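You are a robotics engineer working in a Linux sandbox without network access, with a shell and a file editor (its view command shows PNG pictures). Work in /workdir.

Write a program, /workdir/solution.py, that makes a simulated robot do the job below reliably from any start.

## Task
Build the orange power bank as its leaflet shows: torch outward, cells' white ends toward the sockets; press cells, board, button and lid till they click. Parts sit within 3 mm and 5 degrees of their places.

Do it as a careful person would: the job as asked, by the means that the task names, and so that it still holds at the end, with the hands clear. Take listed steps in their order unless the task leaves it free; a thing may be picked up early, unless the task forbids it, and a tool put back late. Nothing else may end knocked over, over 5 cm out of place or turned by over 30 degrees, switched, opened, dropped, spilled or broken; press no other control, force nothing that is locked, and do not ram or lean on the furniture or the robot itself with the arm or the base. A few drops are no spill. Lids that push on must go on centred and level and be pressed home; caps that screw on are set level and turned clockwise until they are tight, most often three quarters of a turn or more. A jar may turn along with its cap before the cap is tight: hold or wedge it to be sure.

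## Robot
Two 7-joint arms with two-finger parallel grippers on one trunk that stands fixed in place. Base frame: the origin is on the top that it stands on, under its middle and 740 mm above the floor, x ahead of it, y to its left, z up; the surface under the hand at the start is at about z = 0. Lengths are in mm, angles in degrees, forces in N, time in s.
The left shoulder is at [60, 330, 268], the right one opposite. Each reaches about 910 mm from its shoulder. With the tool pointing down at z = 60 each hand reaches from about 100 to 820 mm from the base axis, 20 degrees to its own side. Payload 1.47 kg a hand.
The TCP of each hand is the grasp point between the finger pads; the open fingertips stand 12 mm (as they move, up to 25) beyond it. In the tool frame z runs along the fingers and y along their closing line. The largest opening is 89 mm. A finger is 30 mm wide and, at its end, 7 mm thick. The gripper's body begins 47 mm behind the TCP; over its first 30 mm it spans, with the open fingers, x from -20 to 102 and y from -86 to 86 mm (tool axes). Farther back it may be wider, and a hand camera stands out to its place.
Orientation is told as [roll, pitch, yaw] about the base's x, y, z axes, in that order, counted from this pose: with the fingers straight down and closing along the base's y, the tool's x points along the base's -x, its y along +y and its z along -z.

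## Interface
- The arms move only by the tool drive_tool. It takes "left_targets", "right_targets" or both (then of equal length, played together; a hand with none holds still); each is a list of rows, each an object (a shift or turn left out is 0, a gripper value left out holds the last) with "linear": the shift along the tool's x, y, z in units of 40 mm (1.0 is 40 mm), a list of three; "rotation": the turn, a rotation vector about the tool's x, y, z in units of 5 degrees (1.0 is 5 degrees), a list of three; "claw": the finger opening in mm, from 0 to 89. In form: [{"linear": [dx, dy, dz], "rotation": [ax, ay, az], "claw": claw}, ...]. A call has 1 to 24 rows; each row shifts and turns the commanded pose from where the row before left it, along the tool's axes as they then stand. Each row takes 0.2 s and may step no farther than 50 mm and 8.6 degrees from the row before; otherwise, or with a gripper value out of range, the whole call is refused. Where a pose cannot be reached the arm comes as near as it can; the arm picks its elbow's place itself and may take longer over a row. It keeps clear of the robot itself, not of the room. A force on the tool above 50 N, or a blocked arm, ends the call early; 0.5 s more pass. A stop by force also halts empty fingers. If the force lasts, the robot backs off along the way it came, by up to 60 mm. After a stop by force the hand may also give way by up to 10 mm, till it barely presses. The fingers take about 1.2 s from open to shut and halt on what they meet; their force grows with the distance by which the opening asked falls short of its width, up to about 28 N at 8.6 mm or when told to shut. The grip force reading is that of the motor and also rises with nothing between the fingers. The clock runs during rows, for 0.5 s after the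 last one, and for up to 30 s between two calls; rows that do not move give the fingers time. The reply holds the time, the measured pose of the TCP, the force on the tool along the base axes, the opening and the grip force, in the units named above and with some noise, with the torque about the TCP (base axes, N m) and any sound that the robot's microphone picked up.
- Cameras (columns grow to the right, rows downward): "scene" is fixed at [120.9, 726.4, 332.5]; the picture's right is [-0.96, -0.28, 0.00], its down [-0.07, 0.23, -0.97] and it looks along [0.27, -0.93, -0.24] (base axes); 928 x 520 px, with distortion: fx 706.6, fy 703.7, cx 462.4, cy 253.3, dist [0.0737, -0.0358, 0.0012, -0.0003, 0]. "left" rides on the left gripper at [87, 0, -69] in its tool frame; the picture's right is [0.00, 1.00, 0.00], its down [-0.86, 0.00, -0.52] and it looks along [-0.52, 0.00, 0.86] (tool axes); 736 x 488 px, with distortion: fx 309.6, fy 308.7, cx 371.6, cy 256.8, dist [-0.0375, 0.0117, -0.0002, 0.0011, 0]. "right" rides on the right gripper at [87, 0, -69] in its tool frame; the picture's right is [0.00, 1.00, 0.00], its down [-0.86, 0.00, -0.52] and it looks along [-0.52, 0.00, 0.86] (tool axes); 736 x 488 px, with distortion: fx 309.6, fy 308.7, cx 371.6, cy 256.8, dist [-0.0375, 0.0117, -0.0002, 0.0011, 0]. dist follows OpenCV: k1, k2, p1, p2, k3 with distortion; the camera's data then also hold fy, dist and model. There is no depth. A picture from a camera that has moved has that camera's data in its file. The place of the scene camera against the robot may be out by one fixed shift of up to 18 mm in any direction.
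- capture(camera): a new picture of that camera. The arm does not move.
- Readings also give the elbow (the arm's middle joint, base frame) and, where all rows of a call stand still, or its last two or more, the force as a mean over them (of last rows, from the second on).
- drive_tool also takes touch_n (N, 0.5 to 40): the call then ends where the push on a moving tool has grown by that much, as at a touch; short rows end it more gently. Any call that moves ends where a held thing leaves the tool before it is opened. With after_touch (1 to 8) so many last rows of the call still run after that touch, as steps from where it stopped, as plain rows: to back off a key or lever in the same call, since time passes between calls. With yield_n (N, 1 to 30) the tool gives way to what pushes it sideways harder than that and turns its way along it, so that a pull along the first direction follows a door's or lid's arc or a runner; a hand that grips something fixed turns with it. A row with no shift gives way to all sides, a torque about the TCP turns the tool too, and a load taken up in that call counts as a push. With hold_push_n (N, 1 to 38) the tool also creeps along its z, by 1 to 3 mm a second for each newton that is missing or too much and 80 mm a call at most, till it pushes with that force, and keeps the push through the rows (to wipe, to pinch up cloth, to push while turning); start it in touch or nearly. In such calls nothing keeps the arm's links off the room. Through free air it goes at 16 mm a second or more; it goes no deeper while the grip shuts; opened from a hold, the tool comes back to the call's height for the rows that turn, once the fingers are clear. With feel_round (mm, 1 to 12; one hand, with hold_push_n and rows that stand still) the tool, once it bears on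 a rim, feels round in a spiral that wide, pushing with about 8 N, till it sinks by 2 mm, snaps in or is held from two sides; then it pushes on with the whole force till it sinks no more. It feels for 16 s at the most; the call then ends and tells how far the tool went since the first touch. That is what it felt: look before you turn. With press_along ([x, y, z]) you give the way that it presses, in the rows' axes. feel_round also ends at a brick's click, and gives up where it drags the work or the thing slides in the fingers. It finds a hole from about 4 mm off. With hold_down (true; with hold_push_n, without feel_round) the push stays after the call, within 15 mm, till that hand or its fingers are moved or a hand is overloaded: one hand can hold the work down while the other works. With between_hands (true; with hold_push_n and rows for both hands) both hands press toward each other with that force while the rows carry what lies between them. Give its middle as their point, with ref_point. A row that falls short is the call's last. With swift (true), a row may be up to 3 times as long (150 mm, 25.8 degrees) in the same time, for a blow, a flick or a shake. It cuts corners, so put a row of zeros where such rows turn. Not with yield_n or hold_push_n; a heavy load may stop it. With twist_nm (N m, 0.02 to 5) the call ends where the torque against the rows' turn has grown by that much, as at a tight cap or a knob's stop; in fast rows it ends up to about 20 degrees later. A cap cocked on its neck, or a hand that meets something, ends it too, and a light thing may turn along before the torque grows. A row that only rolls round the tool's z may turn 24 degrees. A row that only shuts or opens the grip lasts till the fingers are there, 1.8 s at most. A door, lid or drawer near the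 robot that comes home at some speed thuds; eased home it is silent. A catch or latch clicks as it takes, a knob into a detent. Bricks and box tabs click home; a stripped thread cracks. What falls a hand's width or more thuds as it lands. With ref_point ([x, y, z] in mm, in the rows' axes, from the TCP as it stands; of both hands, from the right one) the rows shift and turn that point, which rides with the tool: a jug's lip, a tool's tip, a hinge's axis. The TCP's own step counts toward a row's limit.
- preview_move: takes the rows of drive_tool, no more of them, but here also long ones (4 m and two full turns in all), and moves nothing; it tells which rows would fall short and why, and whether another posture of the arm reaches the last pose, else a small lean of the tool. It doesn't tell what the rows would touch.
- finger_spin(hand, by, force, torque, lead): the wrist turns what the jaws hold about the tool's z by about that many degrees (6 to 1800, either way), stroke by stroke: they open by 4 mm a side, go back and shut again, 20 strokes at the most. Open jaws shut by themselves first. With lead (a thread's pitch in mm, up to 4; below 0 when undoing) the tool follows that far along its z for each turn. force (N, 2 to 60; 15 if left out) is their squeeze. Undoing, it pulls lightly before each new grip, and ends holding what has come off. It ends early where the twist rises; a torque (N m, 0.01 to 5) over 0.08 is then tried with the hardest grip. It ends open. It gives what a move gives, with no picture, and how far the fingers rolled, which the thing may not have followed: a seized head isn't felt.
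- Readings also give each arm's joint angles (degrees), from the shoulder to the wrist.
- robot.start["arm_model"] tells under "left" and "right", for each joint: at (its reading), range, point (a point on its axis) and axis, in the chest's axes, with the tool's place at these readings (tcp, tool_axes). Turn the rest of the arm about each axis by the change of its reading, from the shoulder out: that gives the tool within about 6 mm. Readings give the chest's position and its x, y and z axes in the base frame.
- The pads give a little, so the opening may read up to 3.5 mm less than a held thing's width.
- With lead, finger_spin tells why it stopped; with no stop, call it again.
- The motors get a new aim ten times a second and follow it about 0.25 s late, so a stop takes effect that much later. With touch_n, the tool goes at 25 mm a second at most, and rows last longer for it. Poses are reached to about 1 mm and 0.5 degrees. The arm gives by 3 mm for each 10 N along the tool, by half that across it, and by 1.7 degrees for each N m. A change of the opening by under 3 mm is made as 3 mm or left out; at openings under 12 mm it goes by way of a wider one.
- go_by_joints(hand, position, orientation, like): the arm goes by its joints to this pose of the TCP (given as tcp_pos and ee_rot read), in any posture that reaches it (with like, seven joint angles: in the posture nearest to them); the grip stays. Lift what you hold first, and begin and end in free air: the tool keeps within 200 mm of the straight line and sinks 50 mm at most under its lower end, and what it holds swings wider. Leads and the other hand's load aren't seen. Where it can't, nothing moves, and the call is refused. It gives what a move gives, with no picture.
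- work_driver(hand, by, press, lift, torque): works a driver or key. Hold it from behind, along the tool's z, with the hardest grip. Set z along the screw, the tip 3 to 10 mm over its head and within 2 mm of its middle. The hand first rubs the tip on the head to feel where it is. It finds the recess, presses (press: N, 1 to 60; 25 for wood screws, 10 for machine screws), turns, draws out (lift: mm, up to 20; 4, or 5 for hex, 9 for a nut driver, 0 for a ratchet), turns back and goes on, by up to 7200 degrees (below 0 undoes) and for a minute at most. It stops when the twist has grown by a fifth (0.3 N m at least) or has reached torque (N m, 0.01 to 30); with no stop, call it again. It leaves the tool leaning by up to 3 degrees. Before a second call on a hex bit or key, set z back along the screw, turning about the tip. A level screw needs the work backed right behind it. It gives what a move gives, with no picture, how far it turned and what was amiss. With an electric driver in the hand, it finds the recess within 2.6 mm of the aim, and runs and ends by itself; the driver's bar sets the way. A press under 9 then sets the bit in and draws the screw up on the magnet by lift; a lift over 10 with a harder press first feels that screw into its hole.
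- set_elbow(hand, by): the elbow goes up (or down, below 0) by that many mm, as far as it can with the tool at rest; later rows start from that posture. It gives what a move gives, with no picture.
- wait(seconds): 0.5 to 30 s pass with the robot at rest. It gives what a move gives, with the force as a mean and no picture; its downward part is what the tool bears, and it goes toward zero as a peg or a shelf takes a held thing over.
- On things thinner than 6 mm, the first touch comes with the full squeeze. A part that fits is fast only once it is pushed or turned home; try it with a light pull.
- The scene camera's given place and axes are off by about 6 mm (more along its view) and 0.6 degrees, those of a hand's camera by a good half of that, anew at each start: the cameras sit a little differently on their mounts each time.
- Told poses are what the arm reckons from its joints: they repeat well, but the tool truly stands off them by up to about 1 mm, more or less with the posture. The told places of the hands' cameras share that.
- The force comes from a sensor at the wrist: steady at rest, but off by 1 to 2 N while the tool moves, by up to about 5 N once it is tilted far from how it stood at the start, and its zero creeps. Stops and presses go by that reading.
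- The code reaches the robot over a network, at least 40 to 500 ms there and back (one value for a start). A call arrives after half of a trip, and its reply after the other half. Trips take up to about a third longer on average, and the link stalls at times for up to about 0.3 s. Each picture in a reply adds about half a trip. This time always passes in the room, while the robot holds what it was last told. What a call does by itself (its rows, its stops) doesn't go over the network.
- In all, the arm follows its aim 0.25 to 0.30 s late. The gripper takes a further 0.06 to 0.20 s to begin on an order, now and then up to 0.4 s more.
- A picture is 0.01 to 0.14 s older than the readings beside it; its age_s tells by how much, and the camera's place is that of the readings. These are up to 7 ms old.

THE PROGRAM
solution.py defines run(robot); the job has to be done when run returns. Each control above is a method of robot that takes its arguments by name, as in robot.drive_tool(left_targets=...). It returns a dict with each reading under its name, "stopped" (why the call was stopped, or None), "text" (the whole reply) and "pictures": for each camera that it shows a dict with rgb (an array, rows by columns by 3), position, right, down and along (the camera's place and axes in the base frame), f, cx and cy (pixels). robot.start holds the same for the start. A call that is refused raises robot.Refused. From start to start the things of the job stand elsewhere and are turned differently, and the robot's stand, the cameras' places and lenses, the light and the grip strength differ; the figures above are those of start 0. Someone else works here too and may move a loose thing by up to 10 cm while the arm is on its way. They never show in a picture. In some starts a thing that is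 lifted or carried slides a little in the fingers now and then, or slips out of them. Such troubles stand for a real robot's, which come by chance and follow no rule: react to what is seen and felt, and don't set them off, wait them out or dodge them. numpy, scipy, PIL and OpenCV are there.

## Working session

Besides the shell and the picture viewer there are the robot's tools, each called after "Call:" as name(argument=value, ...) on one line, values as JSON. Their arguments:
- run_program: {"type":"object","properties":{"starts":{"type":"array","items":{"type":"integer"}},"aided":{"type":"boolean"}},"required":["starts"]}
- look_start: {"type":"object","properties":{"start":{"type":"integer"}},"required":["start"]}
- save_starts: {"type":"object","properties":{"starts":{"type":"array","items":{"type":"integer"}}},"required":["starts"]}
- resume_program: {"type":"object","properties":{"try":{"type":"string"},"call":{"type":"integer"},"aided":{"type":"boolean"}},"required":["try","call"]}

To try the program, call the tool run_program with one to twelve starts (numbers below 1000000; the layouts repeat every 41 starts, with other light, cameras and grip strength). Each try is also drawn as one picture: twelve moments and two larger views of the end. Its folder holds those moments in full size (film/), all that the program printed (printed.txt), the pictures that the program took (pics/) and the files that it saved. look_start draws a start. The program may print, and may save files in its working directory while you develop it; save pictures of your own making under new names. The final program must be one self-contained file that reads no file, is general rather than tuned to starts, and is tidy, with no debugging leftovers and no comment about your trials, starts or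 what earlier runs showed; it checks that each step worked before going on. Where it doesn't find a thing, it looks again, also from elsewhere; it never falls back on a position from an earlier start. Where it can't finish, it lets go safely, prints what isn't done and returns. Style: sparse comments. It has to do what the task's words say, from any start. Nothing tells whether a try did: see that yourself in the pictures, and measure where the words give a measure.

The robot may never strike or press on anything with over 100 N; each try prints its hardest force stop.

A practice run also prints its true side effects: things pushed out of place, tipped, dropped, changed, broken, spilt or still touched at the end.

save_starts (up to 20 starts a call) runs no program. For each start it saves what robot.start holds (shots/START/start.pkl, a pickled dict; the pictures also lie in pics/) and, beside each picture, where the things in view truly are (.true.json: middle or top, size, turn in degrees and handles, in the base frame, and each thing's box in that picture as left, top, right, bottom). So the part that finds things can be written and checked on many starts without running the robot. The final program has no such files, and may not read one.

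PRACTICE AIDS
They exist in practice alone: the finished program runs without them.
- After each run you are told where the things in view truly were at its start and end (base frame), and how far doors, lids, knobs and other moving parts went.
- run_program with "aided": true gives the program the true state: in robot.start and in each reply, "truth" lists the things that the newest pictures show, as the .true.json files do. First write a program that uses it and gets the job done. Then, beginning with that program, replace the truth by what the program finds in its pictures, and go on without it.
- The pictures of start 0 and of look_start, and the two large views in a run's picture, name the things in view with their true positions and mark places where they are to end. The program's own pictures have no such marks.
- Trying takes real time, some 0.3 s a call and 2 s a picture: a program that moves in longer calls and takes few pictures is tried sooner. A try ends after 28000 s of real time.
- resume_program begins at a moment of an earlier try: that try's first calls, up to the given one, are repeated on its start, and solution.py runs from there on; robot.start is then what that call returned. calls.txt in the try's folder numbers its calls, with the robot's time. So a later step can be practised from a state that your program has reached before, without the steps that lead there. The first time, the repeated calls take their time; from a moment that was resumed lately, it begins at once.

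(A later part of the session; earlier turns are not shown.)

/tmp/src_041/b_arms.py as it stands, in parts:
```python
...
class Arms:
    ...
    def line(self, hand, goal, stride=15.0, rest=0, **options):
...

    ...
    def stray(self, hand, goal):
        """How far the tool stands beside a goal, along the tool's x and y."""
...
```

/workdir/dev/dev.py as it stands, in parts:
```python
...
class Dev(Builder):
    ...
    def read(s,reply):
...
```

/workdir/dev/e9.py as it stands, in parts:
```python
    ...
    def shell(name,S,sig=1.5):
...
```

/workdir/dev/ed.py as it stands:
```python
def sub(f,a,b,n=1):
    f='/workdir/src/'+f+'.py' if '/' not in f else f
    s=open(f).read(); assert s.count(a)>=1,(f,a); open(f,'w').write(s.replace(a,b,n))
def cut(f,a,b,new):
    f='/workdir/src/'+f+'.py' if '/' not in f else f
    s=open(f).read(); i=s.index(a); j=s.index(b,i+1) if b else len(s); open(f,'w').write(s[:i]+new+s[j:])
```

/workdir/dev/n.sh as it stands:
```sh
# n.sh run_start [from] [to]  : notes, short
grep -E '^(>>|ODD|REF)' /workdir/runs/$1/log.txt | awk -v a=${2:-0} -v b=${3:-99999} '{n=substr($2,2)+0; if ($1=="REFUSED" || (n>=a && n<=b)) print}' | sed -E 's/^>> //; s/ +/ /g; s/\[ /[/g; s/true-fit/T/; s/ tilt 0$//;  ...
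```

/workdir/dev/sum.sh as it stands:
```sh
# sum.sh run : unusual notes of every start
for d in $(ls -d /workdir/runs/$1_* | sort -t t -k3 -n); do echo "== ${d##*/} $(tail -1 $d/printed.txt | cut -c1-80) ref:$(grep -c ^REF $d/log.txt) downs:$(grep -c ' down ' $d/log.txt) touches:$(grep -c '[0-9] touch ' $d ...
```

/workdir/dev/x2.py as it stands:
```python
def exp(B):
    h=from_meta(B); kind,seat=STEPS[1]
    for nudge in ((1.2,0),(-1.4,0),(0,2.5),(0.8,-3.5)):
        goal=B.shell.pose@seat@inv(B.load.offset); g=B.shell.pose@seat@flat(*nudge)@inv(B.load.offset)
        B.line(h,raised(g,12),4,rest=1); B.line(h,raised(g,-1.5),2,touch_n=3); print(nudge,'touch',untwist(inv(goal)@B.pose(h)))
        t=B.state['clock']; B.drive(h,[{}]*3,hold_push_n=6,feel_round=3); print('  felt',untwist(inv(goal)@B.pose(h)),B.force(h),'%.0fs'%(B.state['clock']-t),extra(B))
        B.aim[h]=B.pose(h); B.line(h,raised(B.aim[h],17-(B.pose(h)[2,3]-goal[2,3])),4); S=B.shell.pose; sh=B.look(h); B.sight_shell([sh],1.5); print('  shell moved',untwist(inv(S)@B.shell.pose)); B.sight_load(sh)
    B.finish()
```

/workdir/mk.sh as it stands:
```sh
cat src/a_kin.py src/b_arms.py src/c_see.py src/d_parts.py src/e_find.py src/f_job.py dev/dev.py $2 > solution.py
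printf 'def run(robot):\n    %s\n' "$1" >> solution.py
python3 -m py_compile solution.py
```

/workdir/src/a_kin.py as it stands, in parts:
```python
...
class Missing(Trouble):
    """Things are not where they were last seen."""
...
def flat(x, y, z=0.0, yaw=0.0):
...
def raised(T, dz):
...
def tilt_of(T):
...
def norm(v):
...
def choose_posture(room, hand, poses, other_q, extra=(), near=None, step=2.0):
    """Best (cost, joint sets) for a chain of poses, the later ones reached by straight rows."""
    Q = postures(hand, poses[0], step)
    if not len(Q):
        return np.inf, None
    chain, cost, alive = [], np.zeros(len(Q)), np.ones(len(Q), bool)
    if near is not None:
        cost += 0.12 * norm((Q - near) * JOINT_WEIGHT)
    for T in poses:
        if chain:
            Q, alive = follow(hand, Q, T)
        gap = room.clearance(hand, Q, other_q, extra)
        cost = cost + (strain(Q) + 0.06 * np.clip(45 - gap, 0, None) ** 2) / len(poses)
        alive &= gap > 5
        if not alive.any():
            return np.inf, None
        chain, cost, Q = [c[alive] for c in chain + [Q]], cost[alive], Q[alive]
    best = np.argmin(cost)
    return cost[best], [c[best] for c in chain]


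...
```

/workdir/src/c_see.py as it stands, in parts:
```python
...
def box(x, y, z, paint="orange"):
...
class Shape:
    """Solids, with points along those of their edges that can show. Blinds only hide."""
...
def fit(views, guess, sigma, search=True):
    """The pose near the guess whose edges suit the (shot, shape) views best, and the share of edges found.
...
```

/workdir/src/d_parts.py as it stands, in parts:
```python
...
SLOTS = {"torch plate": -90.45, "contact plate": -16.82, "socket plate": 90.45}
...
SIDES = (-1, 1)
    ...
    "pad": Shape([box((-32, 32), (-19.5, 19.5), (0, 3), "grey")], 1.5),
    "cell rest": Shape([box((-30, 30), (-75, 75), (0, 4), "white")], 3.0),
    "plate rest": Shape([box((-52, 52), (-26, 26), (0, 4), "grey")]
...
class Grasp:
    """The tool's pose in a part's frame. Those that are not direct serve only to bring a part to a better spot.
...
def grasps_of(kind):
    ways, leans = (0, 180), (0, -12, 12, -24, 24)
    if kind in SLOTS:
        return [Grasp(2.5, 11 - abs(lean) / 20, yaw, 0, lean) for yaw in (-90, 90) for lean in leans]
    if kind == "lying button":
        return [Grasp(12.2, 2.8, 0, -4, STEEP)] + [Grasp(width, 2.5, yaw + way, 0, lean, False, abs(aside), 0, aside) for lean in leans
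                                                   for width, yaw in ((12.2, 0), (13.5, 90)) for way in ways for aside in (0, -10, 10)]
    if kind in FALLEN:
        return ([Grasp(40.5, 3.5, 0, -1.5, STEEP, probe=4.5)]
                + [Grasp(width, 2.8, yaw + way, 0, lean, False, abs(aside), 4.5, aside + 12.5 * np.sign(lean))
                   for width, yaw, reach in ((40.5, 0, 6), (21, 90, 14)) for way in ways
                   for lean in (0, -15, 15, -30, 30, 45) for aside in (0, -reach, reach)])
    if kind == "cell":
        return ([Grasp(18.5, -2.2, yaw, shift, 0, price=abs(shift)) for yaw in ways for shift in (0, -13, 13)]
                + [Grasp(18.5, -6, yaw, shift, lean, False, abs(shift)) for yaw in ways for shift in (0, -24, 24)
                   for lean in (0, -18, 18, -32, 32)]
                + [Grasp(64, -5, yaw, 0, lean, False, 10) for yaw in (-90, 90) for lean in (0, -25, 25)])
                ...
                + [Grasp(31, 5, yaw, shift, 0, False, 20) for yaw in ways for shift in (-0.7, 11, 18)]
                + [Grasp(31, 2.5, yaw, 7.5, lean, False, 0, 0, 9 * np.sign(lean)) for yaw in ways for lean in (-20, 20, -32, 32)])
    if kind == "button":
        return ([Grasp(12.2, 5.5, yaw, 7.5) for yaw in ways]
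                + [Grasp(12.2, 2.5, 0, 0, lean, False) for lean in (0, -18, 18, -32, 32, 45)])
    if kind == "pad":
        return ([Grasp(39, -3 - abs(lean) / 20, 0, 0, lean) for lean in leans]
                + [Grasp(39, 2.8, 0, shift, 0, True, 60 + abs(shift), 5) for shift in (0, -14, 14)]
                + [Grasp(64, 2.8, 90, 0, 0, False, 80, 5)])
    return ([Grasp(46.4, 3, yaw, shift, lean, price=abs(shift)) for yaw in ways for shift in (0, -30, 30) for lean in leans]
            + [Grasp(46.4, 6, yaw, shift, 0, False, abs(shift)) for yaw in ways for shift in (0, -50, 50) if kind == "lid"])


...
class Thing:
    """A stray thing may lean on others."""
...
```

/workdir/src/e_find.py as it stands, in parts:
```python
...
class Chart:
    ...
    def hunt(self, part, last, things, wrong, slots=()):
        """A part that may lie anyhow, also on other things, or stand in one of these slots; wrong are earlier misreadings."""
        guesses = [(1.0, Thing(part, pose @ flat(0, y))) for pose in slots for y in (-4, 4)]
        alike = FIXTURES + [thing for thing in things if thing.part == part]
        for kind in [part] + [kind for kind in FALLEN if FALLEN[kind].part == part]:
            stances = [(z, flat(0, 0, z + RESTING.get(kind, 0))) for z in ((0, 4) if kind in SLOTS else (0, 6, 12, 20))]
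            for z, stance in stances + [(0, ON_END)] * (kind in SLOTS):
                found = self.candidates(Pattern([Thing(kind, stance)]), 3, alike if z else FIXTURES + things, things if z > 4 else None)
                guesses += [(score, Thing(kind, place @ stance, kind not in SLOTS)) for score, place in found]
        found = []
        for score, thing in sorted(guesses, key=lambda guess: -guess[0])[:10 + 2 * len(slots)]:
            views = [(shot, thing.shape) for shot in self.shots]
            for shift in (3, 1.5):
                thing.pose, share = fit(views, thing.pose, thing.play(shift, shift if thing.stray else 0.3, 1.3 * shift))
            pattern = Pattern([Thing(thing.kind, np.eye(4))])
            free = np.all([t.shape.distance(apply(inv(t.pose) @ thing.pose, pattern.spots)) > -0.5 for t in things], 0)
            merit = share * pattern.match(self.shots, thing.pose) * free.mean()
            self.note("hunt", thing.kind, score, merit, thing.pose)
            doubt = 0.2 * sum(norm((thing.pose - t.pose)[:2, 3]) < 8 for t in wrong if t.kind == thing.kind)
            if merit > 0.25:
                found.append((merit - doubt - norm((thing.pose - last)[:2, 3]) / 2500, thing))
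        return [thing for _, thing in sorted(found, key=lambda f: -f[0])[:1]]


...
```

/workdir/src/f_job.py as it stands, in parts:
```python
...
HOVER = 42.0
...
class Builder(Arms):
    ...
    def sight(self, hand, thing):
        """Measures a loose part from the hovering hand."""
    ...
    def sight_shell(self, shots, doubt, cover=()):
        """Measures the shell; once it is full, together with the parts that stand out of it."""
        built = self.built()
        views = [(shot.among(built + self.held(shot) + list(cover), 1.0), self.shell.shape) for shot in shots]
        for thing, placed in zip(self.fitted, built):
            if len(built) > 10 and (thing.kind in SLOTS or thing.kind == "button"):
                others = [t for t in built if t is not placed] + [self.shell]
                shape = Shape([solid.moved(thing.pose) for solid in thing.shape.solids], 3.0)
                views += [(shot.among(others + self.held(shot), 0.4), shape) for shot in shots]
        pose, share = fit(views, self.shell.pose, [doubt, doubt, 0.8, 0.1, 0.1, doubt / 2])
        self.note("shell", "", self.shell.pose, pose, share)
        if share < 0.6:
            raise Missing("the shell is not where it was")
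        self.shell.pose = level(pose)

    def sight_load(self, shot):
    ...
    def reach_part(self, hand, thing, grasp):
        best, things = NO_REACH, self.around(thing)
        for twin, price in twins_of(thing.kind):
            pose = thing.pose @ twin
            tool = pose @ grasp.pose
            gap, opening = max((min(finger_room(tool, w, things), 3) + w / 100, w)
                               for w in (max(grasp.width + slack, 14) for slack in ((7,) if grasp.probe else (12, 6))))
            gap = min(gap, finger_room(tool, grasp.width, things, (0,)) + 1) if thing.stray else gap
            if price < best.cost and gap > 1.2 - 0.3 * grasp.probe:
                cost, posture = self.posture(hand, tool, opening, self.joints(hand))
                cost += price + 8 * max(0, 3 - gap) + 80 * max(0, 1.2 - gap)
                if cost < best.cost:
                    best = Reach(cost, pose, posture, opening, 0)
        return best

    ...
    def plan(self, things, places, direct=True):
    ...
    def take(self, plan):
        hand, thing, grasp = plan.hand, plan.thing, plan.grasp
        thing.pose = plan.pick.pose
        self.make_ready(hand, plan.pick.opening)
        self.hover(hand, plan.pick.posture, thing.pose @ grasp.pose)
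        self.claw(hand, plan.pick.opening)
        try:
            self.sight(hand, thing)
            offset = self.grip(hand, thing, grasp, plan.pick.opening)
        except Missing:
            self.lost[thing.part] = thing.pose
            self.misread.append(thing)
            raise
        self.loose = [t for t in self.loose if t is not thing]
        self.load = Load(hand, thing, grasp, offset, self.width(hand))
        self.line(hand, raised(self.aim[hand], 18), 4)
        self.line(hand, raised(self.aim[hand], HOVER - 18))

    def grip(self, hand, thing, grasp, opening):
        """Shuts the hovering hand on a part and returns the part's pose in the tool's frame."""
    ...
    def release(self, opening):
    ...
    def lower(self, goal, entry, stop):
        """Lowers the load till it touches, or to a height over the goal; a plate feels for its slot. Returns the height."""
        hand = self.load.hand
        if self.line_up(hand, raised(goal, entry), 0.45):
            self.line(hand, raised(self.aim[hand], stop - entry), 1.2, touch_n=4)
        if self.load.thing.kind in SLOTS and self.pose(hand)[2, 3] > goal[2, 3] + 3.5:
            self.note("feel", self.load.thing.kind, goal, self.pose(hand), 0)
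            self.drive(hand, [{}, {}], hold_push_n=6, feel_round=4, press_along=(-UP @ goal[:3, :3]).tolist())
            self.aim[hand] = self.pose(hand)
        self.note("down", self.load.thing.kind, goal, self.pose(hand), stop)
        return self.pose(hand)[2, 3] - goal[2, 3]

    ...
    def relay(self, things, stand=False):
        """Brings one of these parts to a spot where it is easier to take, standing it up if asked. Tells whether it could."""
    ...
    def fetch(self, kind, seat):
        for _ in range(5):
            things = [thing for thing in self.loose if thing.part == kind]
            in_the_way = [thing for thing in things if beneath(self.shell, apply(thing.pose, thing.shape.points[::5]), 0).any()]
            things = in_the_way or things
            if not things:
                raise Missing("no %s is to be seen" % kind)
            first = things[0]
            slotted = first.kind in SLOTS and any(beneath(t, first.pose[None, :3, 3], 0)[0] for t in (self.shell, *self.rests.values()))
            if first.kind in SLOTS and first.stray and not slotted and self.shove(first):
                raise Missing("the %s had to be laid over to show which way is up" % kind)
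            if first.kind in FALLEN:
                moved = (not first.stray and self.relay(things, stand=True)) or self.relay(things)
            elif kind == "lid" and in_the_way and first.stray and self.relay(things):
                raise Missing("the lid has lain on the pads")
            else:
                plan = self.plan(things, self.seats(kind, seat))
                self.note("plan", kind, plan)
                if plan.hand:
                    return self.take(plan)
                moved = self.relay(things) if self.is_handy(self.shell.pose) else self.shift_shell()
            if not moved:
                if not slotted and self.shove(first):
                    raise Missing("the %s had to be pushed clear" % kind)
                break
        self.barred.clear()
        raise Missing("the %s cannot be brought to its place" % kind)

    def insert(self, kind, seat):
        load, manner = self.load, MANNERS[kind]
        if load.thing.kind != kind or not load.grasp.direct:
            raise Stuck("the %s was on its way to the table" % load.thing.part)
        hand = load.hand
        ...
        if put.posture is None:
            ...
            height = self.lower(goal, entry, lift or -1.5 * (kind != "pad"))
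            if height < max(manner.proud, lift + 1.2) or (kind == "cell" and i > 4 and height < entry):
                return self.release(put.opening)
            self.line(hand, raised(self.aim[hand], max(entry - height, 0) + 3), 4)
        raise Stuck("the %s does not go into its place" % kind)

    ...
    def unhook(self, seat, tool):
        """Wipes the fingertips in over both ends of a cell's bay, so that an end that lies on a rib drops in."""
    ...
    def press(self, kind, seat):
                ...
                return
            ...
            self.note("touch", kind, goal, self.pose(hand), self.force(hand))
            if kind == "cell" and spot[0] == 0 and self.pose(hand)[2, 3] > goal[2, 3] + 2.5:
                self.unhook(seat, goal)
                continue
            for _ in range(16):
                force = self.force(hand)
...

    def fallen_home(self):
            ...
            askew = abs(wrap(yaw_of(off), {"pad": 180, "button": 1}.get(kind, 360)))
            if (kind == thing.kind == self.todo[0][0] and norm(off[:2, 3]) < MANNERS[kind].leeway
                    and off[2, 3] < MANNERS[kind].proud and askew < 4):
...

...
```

```bash
cd /workdir && cp -r src /tmp/src_047 && cat > /tmp/e.py <<'EOF'
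exec(open('/workdir/dev/ed.py').read())
sub('a_kin','        alive &= gap > 5\n','        alive &= (gap > 5) & (Q[:, 3] > 39)\n')
sub('d_parts','"cell rest": Shape([box((-30, 30), (-75, 75), (0, 4), "white")], 3.0),',
 '"cell rest": Shape([box((-30, 30), (-75, 75), (0, 4), "white")], 3.0, [box((s * 20, s * 27), (-69, 69), (0, 6.5)) for s in SIDES]),')
sub('d_parts','return [Grasp(2.5, 11 - abs(lean) / 20, yaw, 0, lean) for yaw in (-90, 90) for lean in leans]',
 'return [Grasp(2.5, tips - abs(lean) / 20, yaw, 0, lean, price=10 * (tips - 11)) for tips in (11, 14) for yaw in (-90, 90) for lean in leans]')
sub('d_parts','+ [Grasp(64, 2.8, 90, 0, 0, False, 80, 5)])','+ [Grasp(64, 2.8, 90, 0, 0, False, 70 + abs(aside), 5, aside) for aside in (0, -10, 10)])')
sub('e_find','''            doubt = 0.2 * sum(norm((thing.pose - t.pose)[:2, 3]) < 8 for t in wrong if t.kind == thing.kind)
''','''            doubt = sum(weight for t, weight in wrong if t.kind == thing.kind and norm((thing.pose - t.pose)[:2, 3]) < 8)
''')
sub('e_find','''        return [thing for _, thing in sorted(found, key=lambda f: -f[0])[:1]]
''','''        return [Thing(thing.kind, thing.pose, True) for _, thing in sorted(found, key=lambda f: -f[0])[:1]]
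''')
sub('e_find','wrong are earlier misreadings."""','wrong are (thing, doubt) for earlier finds."""')
cut('f_job','''        try:
            self.sight(hand, thing)''','''        self.loose = [t for t in self.loose if t is not thing]''','''        seen = False
        try:
            self.sight(hand, thing)
            seen = True
            offset = self.grip(hand, thing, grasp, plan.pick.opening)
        except Missing:
            self.lost[thing.part] = thing.pose
            self.misread.append((thing, 0.06 if seen else 0.2))
            raise
''')
sub('f_job','''        pose, share = fit(views, self.shell.pose, [doubt, doubt, 0.8, 0.1, 0.1, doubt / 2])
''','''        pose, share = fit(views, self.shell.pose, [doubt, doubt, 0.8, 0.1, 0.1, doubt / 2])
        for shift in (-6, 6) if share < 0.87 else ():
            rival, rival_share = fit(views, self.shell.pose @ flat(shift, 0), [3, 3, 0.8, 0.1, 0.1, 1.5])
            if rival_share > share + 0.06:
                pose, share = rival, rival_share
''')
sub('f_job','''                cost += price + 8 * max(0, 3 - gap) + 80 * max(0, 1.2 - gap)
''','''                cost += price + 8 * max(0, 3 - gap) + 80 * max(0, 1.2 - gap) + 120 * grasp.probe * max(0, abs(tool[2, 1]) - 0.05)
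''')
sub('f_job','''                raise Missing("the lid has lain on the pads")
''','''                raise Missing("the lid has lain on the pads")
            elif kind == "pad" and tilt_of(first.pose) > 6 and self.relay(things):
                moved = True
''')
sub('f_job','feel_round=4','feel_round=3')
sub('f_job','''            if height < max(manner.proud, lift + 1.2) or (kind == "cell" and i > 4 and height < entry):
                return self.release(put.opening)
''','''            if kind in SLOTS:
                if -1.7 < height < manner.proud and abs(self.stray(hand, goal)[1]) < 3.3:
                    self.line(hand, raised(self.aim[hand], 1))
                    return self.release(put.opening)
            elif height < max(manner.proud, lift + 1.2) or (kind == "cell" and i > 4 and height < entry):
                return self.release(put.opening)
''')
sub('f_job','''            if kind == "cell" and spot[0] == 0 and self.pose(hand)[2, 3] > goal[2, 3] + 2.5:
                self.unhook(seat, goal)
                continue
''','''            height = self.pose(hand)[2, 3] - goal[2, 3]
            if kind == "cell" and spot[0] == 0 and height > 2.5:
                self.unhook(seat, goal)
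                continue
            if kind != "cell" and height > 4.5:
                self.line(hand, raised(goal, HOVER), 8)
                break
''')
sub('f_job','if (kind == thing.kind == self.todo[0][0] and norm','if (kind == thing.kind == self.todo[0][0] != "lid" and norm')
EOF
python3 /tmp/e.py; grep -h -E "touch (board|button|lid)" runs/04*/log.txt | sed -E 's/ +/ /g; s/\[ /[/' | awk '{print $4,$7}' | sort -k1,1 -k2,2n | awk '{a[$1]=a[$1]" "$2} END{for(k in a) print k,a[k]}'; cat dev/sv1.py
```

```text
board  -1.96 -1.9 -1.63 -1.61 -1.57 -1.46 -1.43 -1.41 -1.26 -1.24 -1.19 -1.13 -1.12 -1.07 -1.03 -0.87 -0.8
lid  -24.88 -9.38 -6.88 -2.16 -1.76 -1.71 -1.46 -1.44 -1.25 -1.14 -1.01 -0.88 -0.85
button  -2.99 -2.75 -2.55 -2.48 -2.4 -2.21 -2.2 -2.18 -2.11 -2.11 -2.1 -2.06 -2.01 -2.01 -1.74 -1.72 -1.44 -1.38 -1.36 -1.32 -1.28 -1.23 -1.22 -1.22 -1.21 -1.21 -1.2 -1.13 -1.12 -1.12 -1.09 -1.09 -1.08 -1.08 -1.08 -1.02 -1.02 -1. 1.05 1.1 1.2 1.25 1.25 1.35
exec(open('/workdir/dev/sv.py').read()); exec(open('/workdir/src/e_find.py').read())
sel=list(map(int,sys.argv[1:]))
for s,shots,room,T in surveys():
    if sel and s not in sel: continue
    t0=time.time(); C=Chart([x.among(FIXTURES) for x in shots],room); o=[]
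    def err(k,P):
        t=min([t for t in T if t.kind==k],key=lambda t:norm(t.pose[:2,3]-P[:2,3]),default=None)
        if t is None: return 99,0,0
        return norm(t.pose[:2,3]-P[:2,3]),t.pose[2,3]-P[2,3],wrap(yaw_of(t.pose)-yaw_of(P),{'button':.01,'cell rest':180,'pad rest':180,'pad':180}.get(k,360))
    def note(w,k,sc,share,P):
        if w=='confirm' or k=='contact plate': o.append(k[:3]+' %.2f/%.2f'%(sc,share))
    C.note=note; rests={}
    sh,loose=find_as_laid_out(C,[],collections.Counter(k for k,_ in STEPS),rests)
    bad=['%s[%.0f,%.0f,%.0f]'%(t.kind,*e) for t in sh+loose+list(rests.values()) for e in [err(t.kind,t.pose)] if e[0]>2.8 or abs(e[1])>2.8 or abs(e[2])>2.5]
    print(s,'%.0fs'%(time.time()-t0),len(sh),len(loose),len(rests),C.gap(),*o,bad)
```

```bash
cd /workdir && sh mk.sh 'attempt(Dev(robot))'
```

```text
(no output)
```

Call:
run_program(starts=[5,41,43,44,49,50,54,55], aided=true)

```text
start 5: the program ran to its end; ended at 1076 s after 624 calls; force stops 0; side effects: none; picture: runs/048_start5/film.png
truly, at the start (base frame, mm): orange bank shell middle [280.0, -376.0, 6.0], turned 149.0 degrees; white torch plate middle [246.0, -536.0, 15.0], turned -90.0 degrees; blue contact plate middle [246.0, -574.0, 15.0], turned -90.0 degrees; black socket plate middle [246.0, -612.0, 15.0], turned -90.0 degrees; grey foam pad middle [317.0, -684.0, 15.0], turned -87.0 degrees; grey foam pad middle [379.0, -682.0, 15.0], turned -87.0 degrees; green battery cell middle [141.0, -572.0, 9.0], turned -28.0 degrees; green battery cell middle [162.0, -245.0, 9.0], turned 4.0 degrees; green battery cell middle [456.0, -259.0, 9.0], turned 26.0 degrees; green battery cell middle [290.0, -152.0, 9.0], turned -151.0 degrees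; red power board middle [335.0, -545.0, 17.0], turned -86.0 degrees; yellow push button middle [258.0, -658.0, 7.0], turned -84.0 degrees; orange bank lid middle [440.0, -470.0, 7.0], turned 81.0 degrees; grey plate rest middle [246.0, -574.0, 5.0], turned -90.0 degrees; purple back cover middle [325.0, 150.0, 35.0], turned -90.0 degrees; power board rest middle [335.0, -545.0, 7.0], turned -86.0 degrees
truly, at the end (base frame, mm): orange bank shell middle [286.0, -373.0, 6.0], turned 149.0 degrees; white torch plate middle [364.0, -419.0, 14.0], turned 149.0 degrees; blue contact plate middle [301.0, -381.0, 14.0], turned 149.0 degrees; black socket plate middle [209.0, -326.0, 14.0], turned 149.0 degrees; grey foam pad middle [270.0, -362.0, 23.0], turned -31.0 degrees; green battery cell middle [276.0, -353.0, 12.0], turned 149.0 degrees; green battery cell middle [264.0, -373.0, 12.0], turned 149.0 degrees; green battery cell middle [338.0, -391.0, 12.0], turned 149.0 degrees; green battery cell middle [326.0, -410.0, 12.0], turned 149.0 degrees; yellow push button middle [232.0, -340.0, 21.0], turned -144.0 degrees; orange bank lid middle [286.0, -373.0, 20.0], turned 149.0 degrees
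DONE

start 41: the program ran to its end; ended at 974 s after 711 calls; force stops 0; side effects: none; picture: runs/048_start41/film.png
truly, at the start (base frame, mm): orange bank shell middle [265.0, -91.0, 6.0], turned -22.0 degrees; white torch plate middle [197.0, -272.0, 15.0], turned -84.0 degrees; blue contact plate middle [200.0, -310.0, 15.0], turned -84.0 degrees; black socket plate middle [204.0, -348.0, 15.0], turned -84.0 degrees; grey foam pad middle [414.0, -305.0, 15.0], turned -90.0 degrees; grey foam pad middle [476.0, -305.0, 15.0], turned -90.0 degrees; green battery cell middle [274.0, 172.0, 9.0], turned -159.0 degrees; green battery cell middle [124.0, -39.0, 9.0], turned 173.0 degrees; green battery cell middle [203.0, -30.0, 9.0], turned -18.0 degrees; green battery cell middle [360.0, 73.0, 9.0], turned -111.0 degrees; red power board middle [299.0, -207.0, 17.0], turned -82.0 degrees; yellow push button middle [342.0, -270.0, 7.0], turned -123.0 degrees; orange bank lid middle [449.0, -82.0, 7.0], turned -71.0 degrees; leaflet middle [615.0, -147.0, 133.0], turned -91.0 degrees; foam pad rest middle [445.0, -305.0, 7.0], turned -90.0 degrees; power board rest middle [299.0, -206.0, 7.0], turned -82.0 degrees
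truly, at the end (base frame, mm): orange bank shell middle [266.0, -98.0, 6.0], turned -24.0 degrees; red power board middle [331.0, -127.0, 14.0], turned -23.0 degrees; yellow push button middle [323.0, -123.0, 21.0], turned -78.0 degrees; orange bank lid middle [266.0, -98.0, 20.0], turned -24.0 degrees; purple back cover middle [325.0, 450.0, 35.0], turned -90.0 degrees; leaflet middle [619.0, 450.0, 133.0], turned -90.0 degrees; clamped phone middle [329.0, 450.0, 19.0], turned -90.0 degrees; red scrap tray middle [380.0, 605.0, 10.0], turned -90.0 degrees; port board rest middle [265.0, 585.0, 7.0], turned -90.0 degrees
DONE

start 43: the program ran to its end; ended at 869 s after 547 calls; force stops 0; side effects: none; picture: runs/048_start43/film.png
truly, at the start (base frame, mm): orange bank shell middle [125.0, -162.0, 6.0], turned -100.0 degrees; white torch plate middle [257.0, -269.0, 15.0], turned -96.0 degrees; blue contact plate middle [253.0, -307.0, 15.0], turned -96.0 degrees; black socket plate middle [249.0, -345.0, 15.0], turned -96.0 degrees; grey foam pad middle [359.0, -370.0, 15.0], turned -95.0 degrees; grey foam pad middle [421.0, -376.0, 15.0], turned -95.0 degrees; green battery cell middle [419.0, -67.0, 9.0], turned 85.0 degrees; green battery cell middle [155.0, 92.0, 9.0], turned -54.0 degrees; green battery cell middle [248.0, -189.0, 9.0], turned 109.0 degrees; green battery cell middle [308.0, -117.0, 9.0], turned -85.0 degrees; red power board middle [435.0, -191.0, 17.0], turned -71.0 degrees; yellow push button middle [371.0, -277.0, 7.0], turned -64.0 degrees; orange bank lid middle [453.0, 148.0, 7.0], turned 15.0 degrees; leaflet middle [619.0, -130.0, 133.0], turned -90.0 degrees; foam pad rest middle [390.0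, -373.0, 7.0], turned -95.0 degrees; grey plate rest middle [253.0, -307.0, 5.0], turned -96.0 degrees
truly, at the end (base frame, mm): orange bank shell middle [192.0, -99.0, 6.0], turned -98.0 degrees; white torch plate middle [206.0, -9.0, 14.0], turned -99.0 degrees; red power board middle [182.0, -169.0, 14.0], turned -98.0 degrees; yellow push button middle [183.0, -161.0, 21.0], turned -12.0 degrees; orange bank lid middle [192.0, -99.0, 20.0], turned -99.0 degrees; leaflet middle [619.0, 450.0, 133.0], turned -90.0 degrees
DONE

start 44: the program ran to its end; ended at 698 s after 296 calls; force stops 0; side effects: none; picture: runs/048_start44/film.png
truly, at the start (base frame, mm): orange bank shell middle [235.0, -368.0, 6.0], turned 42.0 degrees; white torch plate middle [218.0, -506.0, 15.0], turned -103.0 degrees; blue contact plate middle [210.0, -543.0, 15.0], turned -103.0 degrees; black socket plate middle [202.0, -580.0, 15.0], turned -103.0 degrees; grey foam pad middle [364.0, -555.0, 15.0], turned -90.0 degrees; grey foam pad middle [426.0, -555.0, 15.0], turned -90.0 degrees; green battery cell middle [81.0, -501.0, 9.0], turned 64.0 degrees; green battery cell middle [277.0, -89.0, 9.0], turned 140.0 degrees; green battery cell middle [433.0, -459.0, 9.0], turned -94.0 degrees; red power board middle [295.0, -540.0, 17.0], turned -93.0 degrees; yellow push button middle [214.0, -647.0, 7.0], turned -47.0 degrees; orange bank lid middle [372.0, -382.0, 7.0], turned -89.0 degrees; grey plate rest middle [210.0, -543.0, 5.0], turned -103.0 degrees; leaflet middle [569.0, 200.0, 133.0], turned -90.0 degrees; white cell rest middle [255.0, -205.0, 3.0], turned -90.0 degrees; leaflet middle [566.0, -400.0, 133.0], turned -92.0 degrees
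truly, at the end (base frame, mm): orange bank shell middle [235.0, -368.0, 6.0], turned 42.0 degrees; white torch plate middle [180.0, -442.0, 23.0], turned 14.0 degrees; blue contact plate middle [210.0, -543.0, 15.0], turned -103.0 degrees; black socket plate middle [202.0, -580.0, 15.0], turned -103.0 degrees; grey foam pad middle [364.0, -555.0, 15.0], turned -90.0 degrees; grey foam pad middle [426.0, -555.0, 15.0], turned -90.0 degrees; green battery cell middle [125.0, -145.0, 9.0], turned -57.0 degrees; green battery cell middle [81.0, -501.0, 9.0], turned 64.0 degrees; green battery cell middle [277.0, -89.0, 9.0], turned 140.0 degrees; green battery cell middle [433.0, -459.0, 9.0], turned -94.0 degrees; red power board middle [295.0, -540.0, 17.0], turned -93.0 degrees; yellow push button middle [214.0, -647.0, 7.0], turned -47.0 degrees; orange bank lid middle [372.0, -382.0, 7.0], turned -89.0 degrees; foam pad rest middle [395.0, -555.0, 7.0], turned -90.0 degrees; power board rest middle [295.0, -539.0, 7.0], turned -93.0 degrees; leaflet middle [566.0, -400.0, 133.0], turned -92.0 degrees
TROUBLE the torch plate lies the other way round

start 49: the program ran to its end; ended at 831 s after 586 calls; force stops 0; side effects: none; picture: runs/048_start49/film.png
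truly, at the start (base frame, mm): orange bank shell middle [285.0, 93.0, 6.0], turned -180.0 degrees; white torch plate middle [183.0, -359.0, 15.0], turned -86.0 degrees; blue contact plate middle [186.0, -397.0, 15.0], turned -86.0 degrees; black socket plate middle [188.0, -435.0, 15.0], turned -86.0 degrees; grey foam pad middle [326.0, -493.0, 15.0], turned -85.0 degrees; grey foam pad middle [388.0, -487.0, 15.0], turned -85.0 degrees; green battery cell middle [253.0, -154.0, 9.0], turned -128.0 degrees; green battery cell middle [289.0, -217.0, 9.0], turned 169.0 degrees; green battery cell middle [453.0, -105.0, 9.0], turned 87.0 degrees; green battery cell middle [372.0, -192.0, 9.0], turned -19.0 degrees; red power board middle [396.0, -380.0, 17.0], turned -89.0 degrees; yellow push button middle [232.0, -224.0, 7.0], turned -120.0 degrees; orange bank lid middle [368.0, -290.0, 7.0], turned 173.0 degrees; white cell rest middle [305.0, -55.0, 3.0], turned -90.0 degrees; grey plate rest middle [186.0, -397.0, 5.0], turned -86.0 degrees; leaflet middle [616.0, -237.0, 133.0], turned -90.0 degrees
truly, at the end (base frame, mm): orange bank shell middle [283.0, 89.0, 6.0], turned 179.0 degrees; white torch plate middle [373.0, 89.0, 14.0], turned 180.0 degrees; blue contact plate middle [299.0, 89.0, 14.0], turned 179.0 degrees; black socket plate middle [193.0, 91.0, 14.0], turned 179.0 degrees; green battery cell middle [336.0, 78.0, 12.0], turned 179.0 degrees; green battery cell middle [264.0, 101.0, 12.0], turned 179.0 degrees; green battery cell middle [336.0, 100.0, 12.0], turned 179.0 degrees; green battery cell middle [264.0, 79.0, 12.0], turned 179.0 degrees; red power board middle [212.0, 90.0, 14.0], turned -180.0 degrees; yellow push button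 middle [220.0, 90.0, 21.0], turned -80.0 degrees; orange bank lid middle [283.0, 89.0, 20.0], turned 179.0 degrees; purple back cover middle [325.0, 350.0, 35.0], turned -90.0 degrees; leaflet middle [619.0, 350.0, 133.0], turned -90.0 degrees; clamped phone middle [329.0, 350.0, 19.0], turned -90.0 degrees
DONE

start 50: the program ran to its end; ended at 774 s after 566 calls; force stops 0; side effects: none; picture: runs/048_start50/film.png
truly, at the start (base frame, mm): orange bank shell middle [143.0, -123.0, 6.0], turned 152.0 degrees; white torch plate middle [174.0, -253.0, 15.0], turned -96.0 degrees; blue contact plate middle [170.0, -291.0, 15.0], turned -96.0 degrees; black socket plate middle [166.0, -329.0, 15.0], turned -96.0 degrees; grey foam pad middle [367.0, -303.0, 15.0], turned -86.0 degrees; grey foam pad middle [428.0, -298.0, 15.0], turned -86.0 degrees; green battery cell middle [218.0, 59.0, 13.0], turned -75.0 degrees; green battery cell middle [383.0, 82.0, 9.0], turned 22.0 degrees; green battery cell middle [289.0, 148.0, 9.0], turned -151.0 degrees; green battery cell middle [120.0, 114.0, 9.0], turned 7.0 degrees; red power board middle [259.0, -244.0, 17.0], turned -74.0 degrees; yellow push button middle [284.0, -67.0, 7.0], turned 21.0 degrees; orange bank lid middle [389.0, -119.0, 7.0], turned -94.0 degrees; leaflet middle [568.0, -130.0, 133.0], turned -91.0 degrees; foam pad rest middle [398.0, -301.0, 7.0], turned -86.0 degrees; power board rest middle [259.0, -243.0, 7.0], turned -74.0 degrees
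truly, at the end (base frame, mm): orange bank shell middle [140.0, -120.0, 6.0], turned 151.0 degrees; yellow push button middle [85.0, -90.0, 21.0], turned -46.0 degrees; orange bank lid middle [140.0, -120.0, 20.0], turned 151.0 degrees; leaflet middle [569.0, 450.0, 133.0], turned -90.0 degrees; purple back cover middle [275.0, 450.0, 35.0], turned -90.0 degrees; clamped phone middle [279.0, 450.0, 19.0], turned -90.0 degrees; red scrap tray middle [330.0, 605.0, 10.0], turned -90.0 degrees
DONE

start 54: the program ran to its end; ended at 850 s after 615 calls; force stops 0; side effects: none; picture: runs/048_start54/film.png
truly, at the start (base frame, mm): orange bank shell middle [309.0, -130.0, 6.0], turned -84.0 degrees; white torch plate middle [256.0, -257.0, 15.0], turned -89.0 degrees; blue contact plate middle [256.0, -295.0, 15.0], turned -89.0 degrees; black socket plate middle [257.0, -333.0, 15.0], turned -89.0 degrees; grey foam pad middle [413.0, -298.0, 15.0], turned -88.0 degrees; grey foam pad middle [475.0, -296.0, 15.0], turned -88.0 degrees; green battery cell middle [169.0, -139.0, 9.0], turned -113.0 degrees; green battery cell middle [165.0, -217.0, 9.0], turned -26.0 degrees; green battery cell middle [99.0, 48.0, 9.0], turned 109.0 degrees; green battery cell middle [470.0, -33.0, 9.0], turned -89.0 degrees; red power board middle [331.0, -306.0, 17.0], turned -86.0 degrees; yellow push button middle [303.0, -379.0, 7.0], turned -65.0 degrees; orange bank lid middle [402.0, -137.0, 7.0], turned -96.0 degrees; leaflet middle [619.0, -112.0, 133.0], turned -89.0 degrees; power board rest middle [331.0, -305.0, 7.0], turned -86.0 degrees; grey plate rest middle [256.0, -295.0, 5.0], turned -89.0 degrees
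truly, at the end (base frame, mm): orange bank shell middle [311.0, -129.0, 6.0], turned -82.0 degrees; blue contact plate middle [309.0, -112.0, 14.0], turned -83.0 degrees; black socket plate middle [323.0, -218.0, 14.0], turned -83.0 degrees; grey foam pad middle [304.0, -77.0, 23.0], turned -83.0 degrees; grey foam pad middle [313.0, -148.0, 23.0], turned -83.0 degrees; green battery cell middle [293.0, -77.0, 12.0], turned -82.0 degrees; green battery cell middle [315.0, -74.0, 12.0], turned -82.0 degrees; green battery cell middle [324.0, -146.0, 12.0], turned -82.0 degrees; green battery cell middle [302.0, -149.0, 12.0], turned -83.0 degrees; red power board middle [320.0, -199.0, 14.0], turned -82.0 degrees; yellow push button middle [319.0, -191.0, 21.0], turned -135.0 degrees; orange bank lid middle [311.0, -129.0, 20.0], turned -82.0 degrees; purple back cover middle [325.0, 450.0, 35.0], turned -90.0 degrees; leaflet middle [619.0, 450.0, 133.0], turned -90.0 degrees; clamped phone middle [329.0, 450.0, 19.0], turned -90.0 degrees
DONE

start 55: the program ran to its end; ended at 918 s after 636 calls; force stops 0; side effects: none; picture: runs/048_start55/film.png
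truly, at the start (base frame, mm): orange bank shell middle [302.0, -113.0, 6.0], turned -81.0 degrees; white torch plate middle [275.0, -258.0, 15.0], turned -92.0 degrees; blue contact plate middle [274.0, -296.0, 15.0], turned -92.0 degrees; black socket plate middle [273.0, -333.0, 15.0], turned -92.0 degrees; grey foam pad middle [410.0, -319.0, 15.0], turned -91.0 degrees; grey foam pad middle [472.0, -320.0, 15.0], turned -91.0 degrees; green battery cell middle [121.0, 38.0, 9.0], turned -146.0 degrees; green battery cell middle [443.0, -26.0, 9.0], turned 30.0 degrees; green battery cell middle [456.0, -162.0, 9.0], turned -53.0 degrees; green battery cell middle [130.0, -151.0, 9.0], turned 63.0 degrees; red power board middle [345.0, -281.0, 17.0], turned -90.0 degrees; yellow push button middle [236.0, -187.0, 7.0], turned 153.0 degrees; orange bank lid middle [313.0, 145.0, 7.0], turned -7.0 degrees; leaflet middle [611.0, -167.0, 133.0], turned -90.0 degrees; power board rest middle [345.0, -280.0, 7.0], turned -90.0 degrees; foam pad rest middle [441.0, -319.0, 7.0], turned -91.0 degrees
truly, at the end (base frame, mm): orange bank shell middle [301.0, -113.0, 6.0], turned -82.0 degrees; white torch plate middle [288.0, -24.0, 14.0], turned -82.0 degrees; blue contact plate middle [299.0, -97.0, 14.0], turned -81.0 degrees; grey foam pad middle [293.0, -60.0, 23.0], turned 98.0 degrees; green battery cell middle [315.0, -130.0, 12.0], turned -82.0 degrees; green battery cell middle [304.0, -58.0, 12.0], turned -82.0 degrees; green battery cell middle [282.0, -62.0, 12.0], turned -82.0 degrees; green battery cell middle [293.0, -133.0, 12.0], turned -82.0 degrees; red power board middle [311.0, -183.0, 14.0], turned -82.0 degrees; yellow push button middle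 [310.0, -175.0, 21.0], turned -177.0 degrees; orange bank lid middle [301.0, -113.0, 20.0], turned -82.0 degrees; purple back cover middle [325.0, 450.0, 35.0], turned -90.0 degrees; leaflet middle [619.0, 450.0, 133.0], turned -90.0 degrees; clamped phone middle [329.0, 450.0, 19.0], turned -90.0 degrees; red scrap tray middle [380.0, 605.0, 10.0], turned -90.0 degrees; port board rest middle [265.0, 585.0, 7.0], turned -90.0 degrees
DONE
```

```bash
cd /workdir; H=14 sh dev/sum.sh 048 | grep -v -E "would fall short|relay none|tool went since" | cut -c1-130 | uniq -c -f1 | sed 's/^ *//'; W=150 sh dev/n.sh 048_start44 30 160 | grep -v -E "^REF|relay none" | cut -c1-135 | head -40
```

```text
1 == 048_start5 DONE ref:3 downs:12 touches:7
1 #152 SLIDE socket plate [-1.72 1.39 0.47 0. ] w 2.4
1 #231 slid cell
1 #267 again the cell is not where it was
1 #469 SLIDE button [-1.81 0.85 -1.22 0. ] w 12.0
1 #599 slid lid
1 == 048_start41 DONE ref:0 downs:17 touches:8
1 #160 SLIDE cell [ 1. -1.1 1.5 0. ] w 18.2
2 #162 slid cell
1 #301 plan relay left cost 55 price 10 [203.29 -29.46] lift 0.0
1 #312 again no clear way for the left arm
1 #312 plan relay left cost 35 price 10 [203.29 -29.46] lift 0.0
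1 #318 again no clear way for the left arm
1 #318 plan relay left cost 46 price 10 [203.29 -29.46] lift 0.0
1 #327 again the cell is not where it was
1 == 048_start43 DONE ref:1 downs:12 touches:7
1 #21 plan shell 20 20 15 left cost 44 price 30 [ 125.26 -162.42] lift 0.0
1 #31 again the shell is not where it was
1 #255 slid cell
1 #424 SLIDE pad [0.7 0.37 3.23 0. ] w 36.3
1 == 048_start44 TROUBLE the torch plate lies the other way round ref:0 downs:0 touches:0
1 ODD #66 go_by_joints right ['stopped (right hand): the held thing left the tool; the commanded pose is now the measured one']
1 #66 SLIDE torch plate [14.19 -3.81 28.07 0. ] w 0.0
1 #66 again the torch plate slipped out of the fingers
1 #91 plan relay right cost 175 price 30 [ 466.42 -586.22] lift 0.0
1 #106 again the torch plate lies the other way round
1 #106 again the torch plate cannot be brought to its place
1 == 048_start49 DONE ref:2 downs:12 touches:7
1 #511 again the fingers did not close on the lid
1 == 048_start50 DONE ref:1 downs:13 touches:7
1 ODD #238 drive_tool right ['the right forearm leant on something, up to 53 N', 'stopped in row 3 (right hand): the arm was blocked
1 ODD #330 drive_tool right ['the right forearm leant on something, up to 14 N']
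1 ODD #331 drive_tool right ['the right forearm leant on something, up to 20 N']
1 ODD #337 drive_tool right ['the right forearm leant on something, up to 22 N', 'stopped in row 3 (right hand): the arm was blocked
1 ODD #338 drive_tool left ['the right forearm leant on something, up to 13 N']
1 ODD #339 go_by_joints right ['the right forearm leant on something, up to 9 N']
1 #358 SLIDE board [ 0.67 -1.97 0.41 0. ] w 31.6
1 #525 slid lid
1 == 048_start54 DONE ref:0 downs:14 touches:7
1 #216 again the fingers met something on their way to the cell
1 == 048_start55 DONE ref:0 downs:13 touches:7
1 ODD #42 drive_tool left ['stopped in row 1 (left hand): the held thing left the tool; the commanded pose is now the measured one']
1 #42 SLIDE torch plate [ 0.66 -0.24 10.3 0. ] w 0.0
1 #42 again the torch plate slipped out of the fingers
1 ODD #317 go_by_joints left ['stopped (left hand): the held thing left the tool; the commanded pose is now the measured one']
1 #317 again the cell slipped out of the fingers
1 #502 again the pad lies askew
#40 stock 5 1 {}
#40 plan torch plate right cost 135 price 18 [217.35 -507.1 ] lift 0.0
#60 sight torch plate [-1.1 1.12 -0.47 0 0.19 0.12] 0.97 | T [-0.7 0.3 0.4] -0
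#60 lens 0.21780983 0.0145888645
#63 shut torch plate [-0.37 -0.27 0.27 -0.06 0 0.21] (2.4, 24.1, ([0.4, -0.1, 0.5])) 
ODD #66 go_by_joints right ['stopped (right hand): the held thing left the tool; the commanded pose is now the measured one']
#66 SLIDE torch plate [14.19 -3.81 28.07 0 ] w 0.0
#66 again the torch plate slipped out of the fingers
#91 stock 6 1 {}
#91 plan relay right cost 175 price 30 [466.42 -586.22] lift 0.0
#106 sight prone torch plate [2.86 -0.65 -4.91 2.57 -1.28 1.05] 0.56 | T [-290 145. 0.8] 14
#106 way prone torch plate 1.53 [(0.0)]
#106 again the torch plate lies the other way round
#106 again the torch plate cannot be brought to its place
#126 stock 6 1 {}
#126 plan torch plate none
#126 again the torch plate cannot be brought to its place
#146 stock 6 1 {}
#146 plan torch plate none
#146 again the torch plate cannot be brought to its place
```

```bash
cd /workdir && grep -E '^#(23[3-9]|240|32[7-9]|33[0-9]) ' runs/048_start50/log.txt | sed -E 's/ M=\[[^]]*\]//; s/ F=\[[^]]*\]//; s/ g=[0-9.]+//; s/ like=\[[^]]*\]//' | cut -c1-250;  W=150 sh dev/n.sh 048_start50 225 345 | grep -E "plan|again"; grep -l "leant" runs/*/log.txt
```

```text
#233 drive_tool right {'touch_n': 3} t=331.6 p=[191.4, -139.1, 55.2] r=[-0.2, -0.1, -27.8] w=0.0 q=[44.5, -28.5, 15.4, 175.6, 13.2, 32.9, -105.2]
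#234 drive_tool right {'touch_n': 3} t=334.3 p=[192.0, -138.6, 45.6] r=[-0.2, -0.1, -27.8] w=0.0 q=[44.4, -25.2, 15.7, 175.8, 13.2, 29.4, -105.2] ["stopped in row 10 (right hand): the force on the tool changed by as much as was asked; the commanded p
#235 drive_tool right {} t=335.6 p=[192.2, -138.2, 45.4] r=[0.0, -0.2, -27.8] w=0.0 q=[44.5, -25.2, 15.7, 175.9, 13.3, 29.2, -105.1]
#236 drive_tool right {} t=336.8 p=[192.5, -137.7, 45.3] r=[-0.1, -0.2, -27.8] w=0.0 q=[44.4, -24.9, 15.7, 175.7, 13.2, 29.1, -105.1] ['heard: snap']
#237 drive_tool right {} t=338.2 p=[191.4, -138.8, 51.2] r=[-0.2, -0.1, -27.8] w=0.0 q=[44.7, -27.2, 15.4, 175.8, 13.2, 31.4, -105.1]
#238 drive_tool right {} t=340.4 p=[188.3, -129.0, 74.2] r=[-1.2, -0.3, -27.1] w=0.0 q=[45.3, -30.9, 15.8, 172.6, 12.3, 39.2, -103.6] ['the right forearm leant on something, up to 53 N', 'stopped in row 3 (right hand): the arm was blocked (forearm on
#239 drive_tool left {} t=347.7 p=[423.5, 499.8, 334.5] r=[-0.2, 0.0, 105.2] w=30.8 q=[-23.6, -15.2, -1.3, 115.2, -0.3, 79.8, -99.6]
#240 go_by_joints right {} t=350.7 p=[508.0, -180.3, 424.3] r=[-8.6, -14.4, -63.5] w=0.0 q=[76.8, 17.5, -64.6, 73.0, -0.2, 104.4, -102.9] dq=1.7
#327 capture None {'camera': 'right'}
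#328 preview_move right {} ['every row is in reach']
#329 drive_tool right {} t=473.8 p=[130.3, -97.2, 82.1] r=[15.2, -0.1, 151.7] w=0.0 q=[81.0, -17.7, -10.4, 159.7, -0.6, 52.7, 100.2]
#330 drive_tool right {} t=475.1 p=[127.0, -101.2, 65.6] r=[0.1, 0.2, 151.5] w=0.0 q=[78.2, -29.1, -6.0, 174.2, -5.4, 35.0, 106.0] ['the right forearm leant on something, up to 14 N']
#331 drive_tool right {'touch_n': 3} t=476.4 p=[127.4, -101.1, 55.8] r=[0.0, 0.1, 151.3] w=0.0 q=[78.1, -26.4, -6.1, 174.7, -5.3, 31.7, 105.9] ['the right forearm leant on something, up to 20 N']
#332 drive_tool right {'touch_n': 3} t=479.3 p=[127.7, -100.3, 45.5] r=[0.0, 0.1, 151.3] w=0.0 q=[78.0, -23.0, -6.0, 174.9, -5.2, 28.1, 105.8] ["stopped in row 11 (right hand): the force on the tool changed by as much as was asked; the commanded pose
#333 drive_tool right {} t=480.7 p=[127.4, -101.4, 45.4] r=[-0.1, 0.1, 151.3] w=0.0 q=[77.9, -23.3, -5.9, 175.2, -5.2, 28.1, 105.8]
#334 drive_tool right {} t=482.0 p=[127.5, -101.3, 45.3] r=[-0.1, 0.0, 151.3] w=0.0 q=[77.9, -23.3, -6.0, 175.2, -5.1, 28.0, 105.6]
#335 drive_tool right {} t=483.3 p=[127.6, -101.0, 45.4] r=[-0.1, 0.0, 151.3] w=0.0 q=[77.9, -23.1, -6.0, 175.1, -5.1, 27.9, 105.6] ['heard: snap']
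#336 drive_tool right {} t=484.8 p=[127.6, -101.1, 51.7] r=[0.0, 0.1, 151.3] w=0.0 q=[77.7, -25.1, -5.6, 174.9, -4.9, 30.2, 105.5]
#337 drive_tool right {} t=486.0 p=[127.2, -102.0, 65.2] r=[0.1, 0.1, 151.3] w=0.0 q=[77.5, -29.2, -5.2, 174.4, -4.6, 34.9, 105.4] ['the right forearm leant on something, up to 22 N', 'stopped in row 3 (right hand): the arm was blocked (forearm on so
#338 drive_tool left {} t=488.4 p=[423.7, 499.7, 334.3] r=[0.0, 0.1, 104.8] w=42.4 q=[-23.9, -15.1, -1.0, 115.2, -0.2, 79.9, -100.0] ['the right forearm leant on something, up to 13 N']
#339 go_by_joints right {} t=491.2 p=[465.0, -71.9, 306.8] r=[-4.2, 6.0, -153.5] w=0.0 q=[80.7, -7.4, -47.0, 111.1, -2.2, 67.5, 7.5] dq=0.6 ['the right forearm leant on something, up to 9 N']
#238 plan cell left cost 80 price 0 [217.14 60.59] lift 1.5
#287 plan cell right cost 117 price 0 [121.36 112.05] lift 6.0
#337 plan board left cost 127 price 0 [258.84 -243.13] lift 0.0
runs/010_start18/log.txt
runs/044_start6/log.txt
runs/048_start50/log.txt
```

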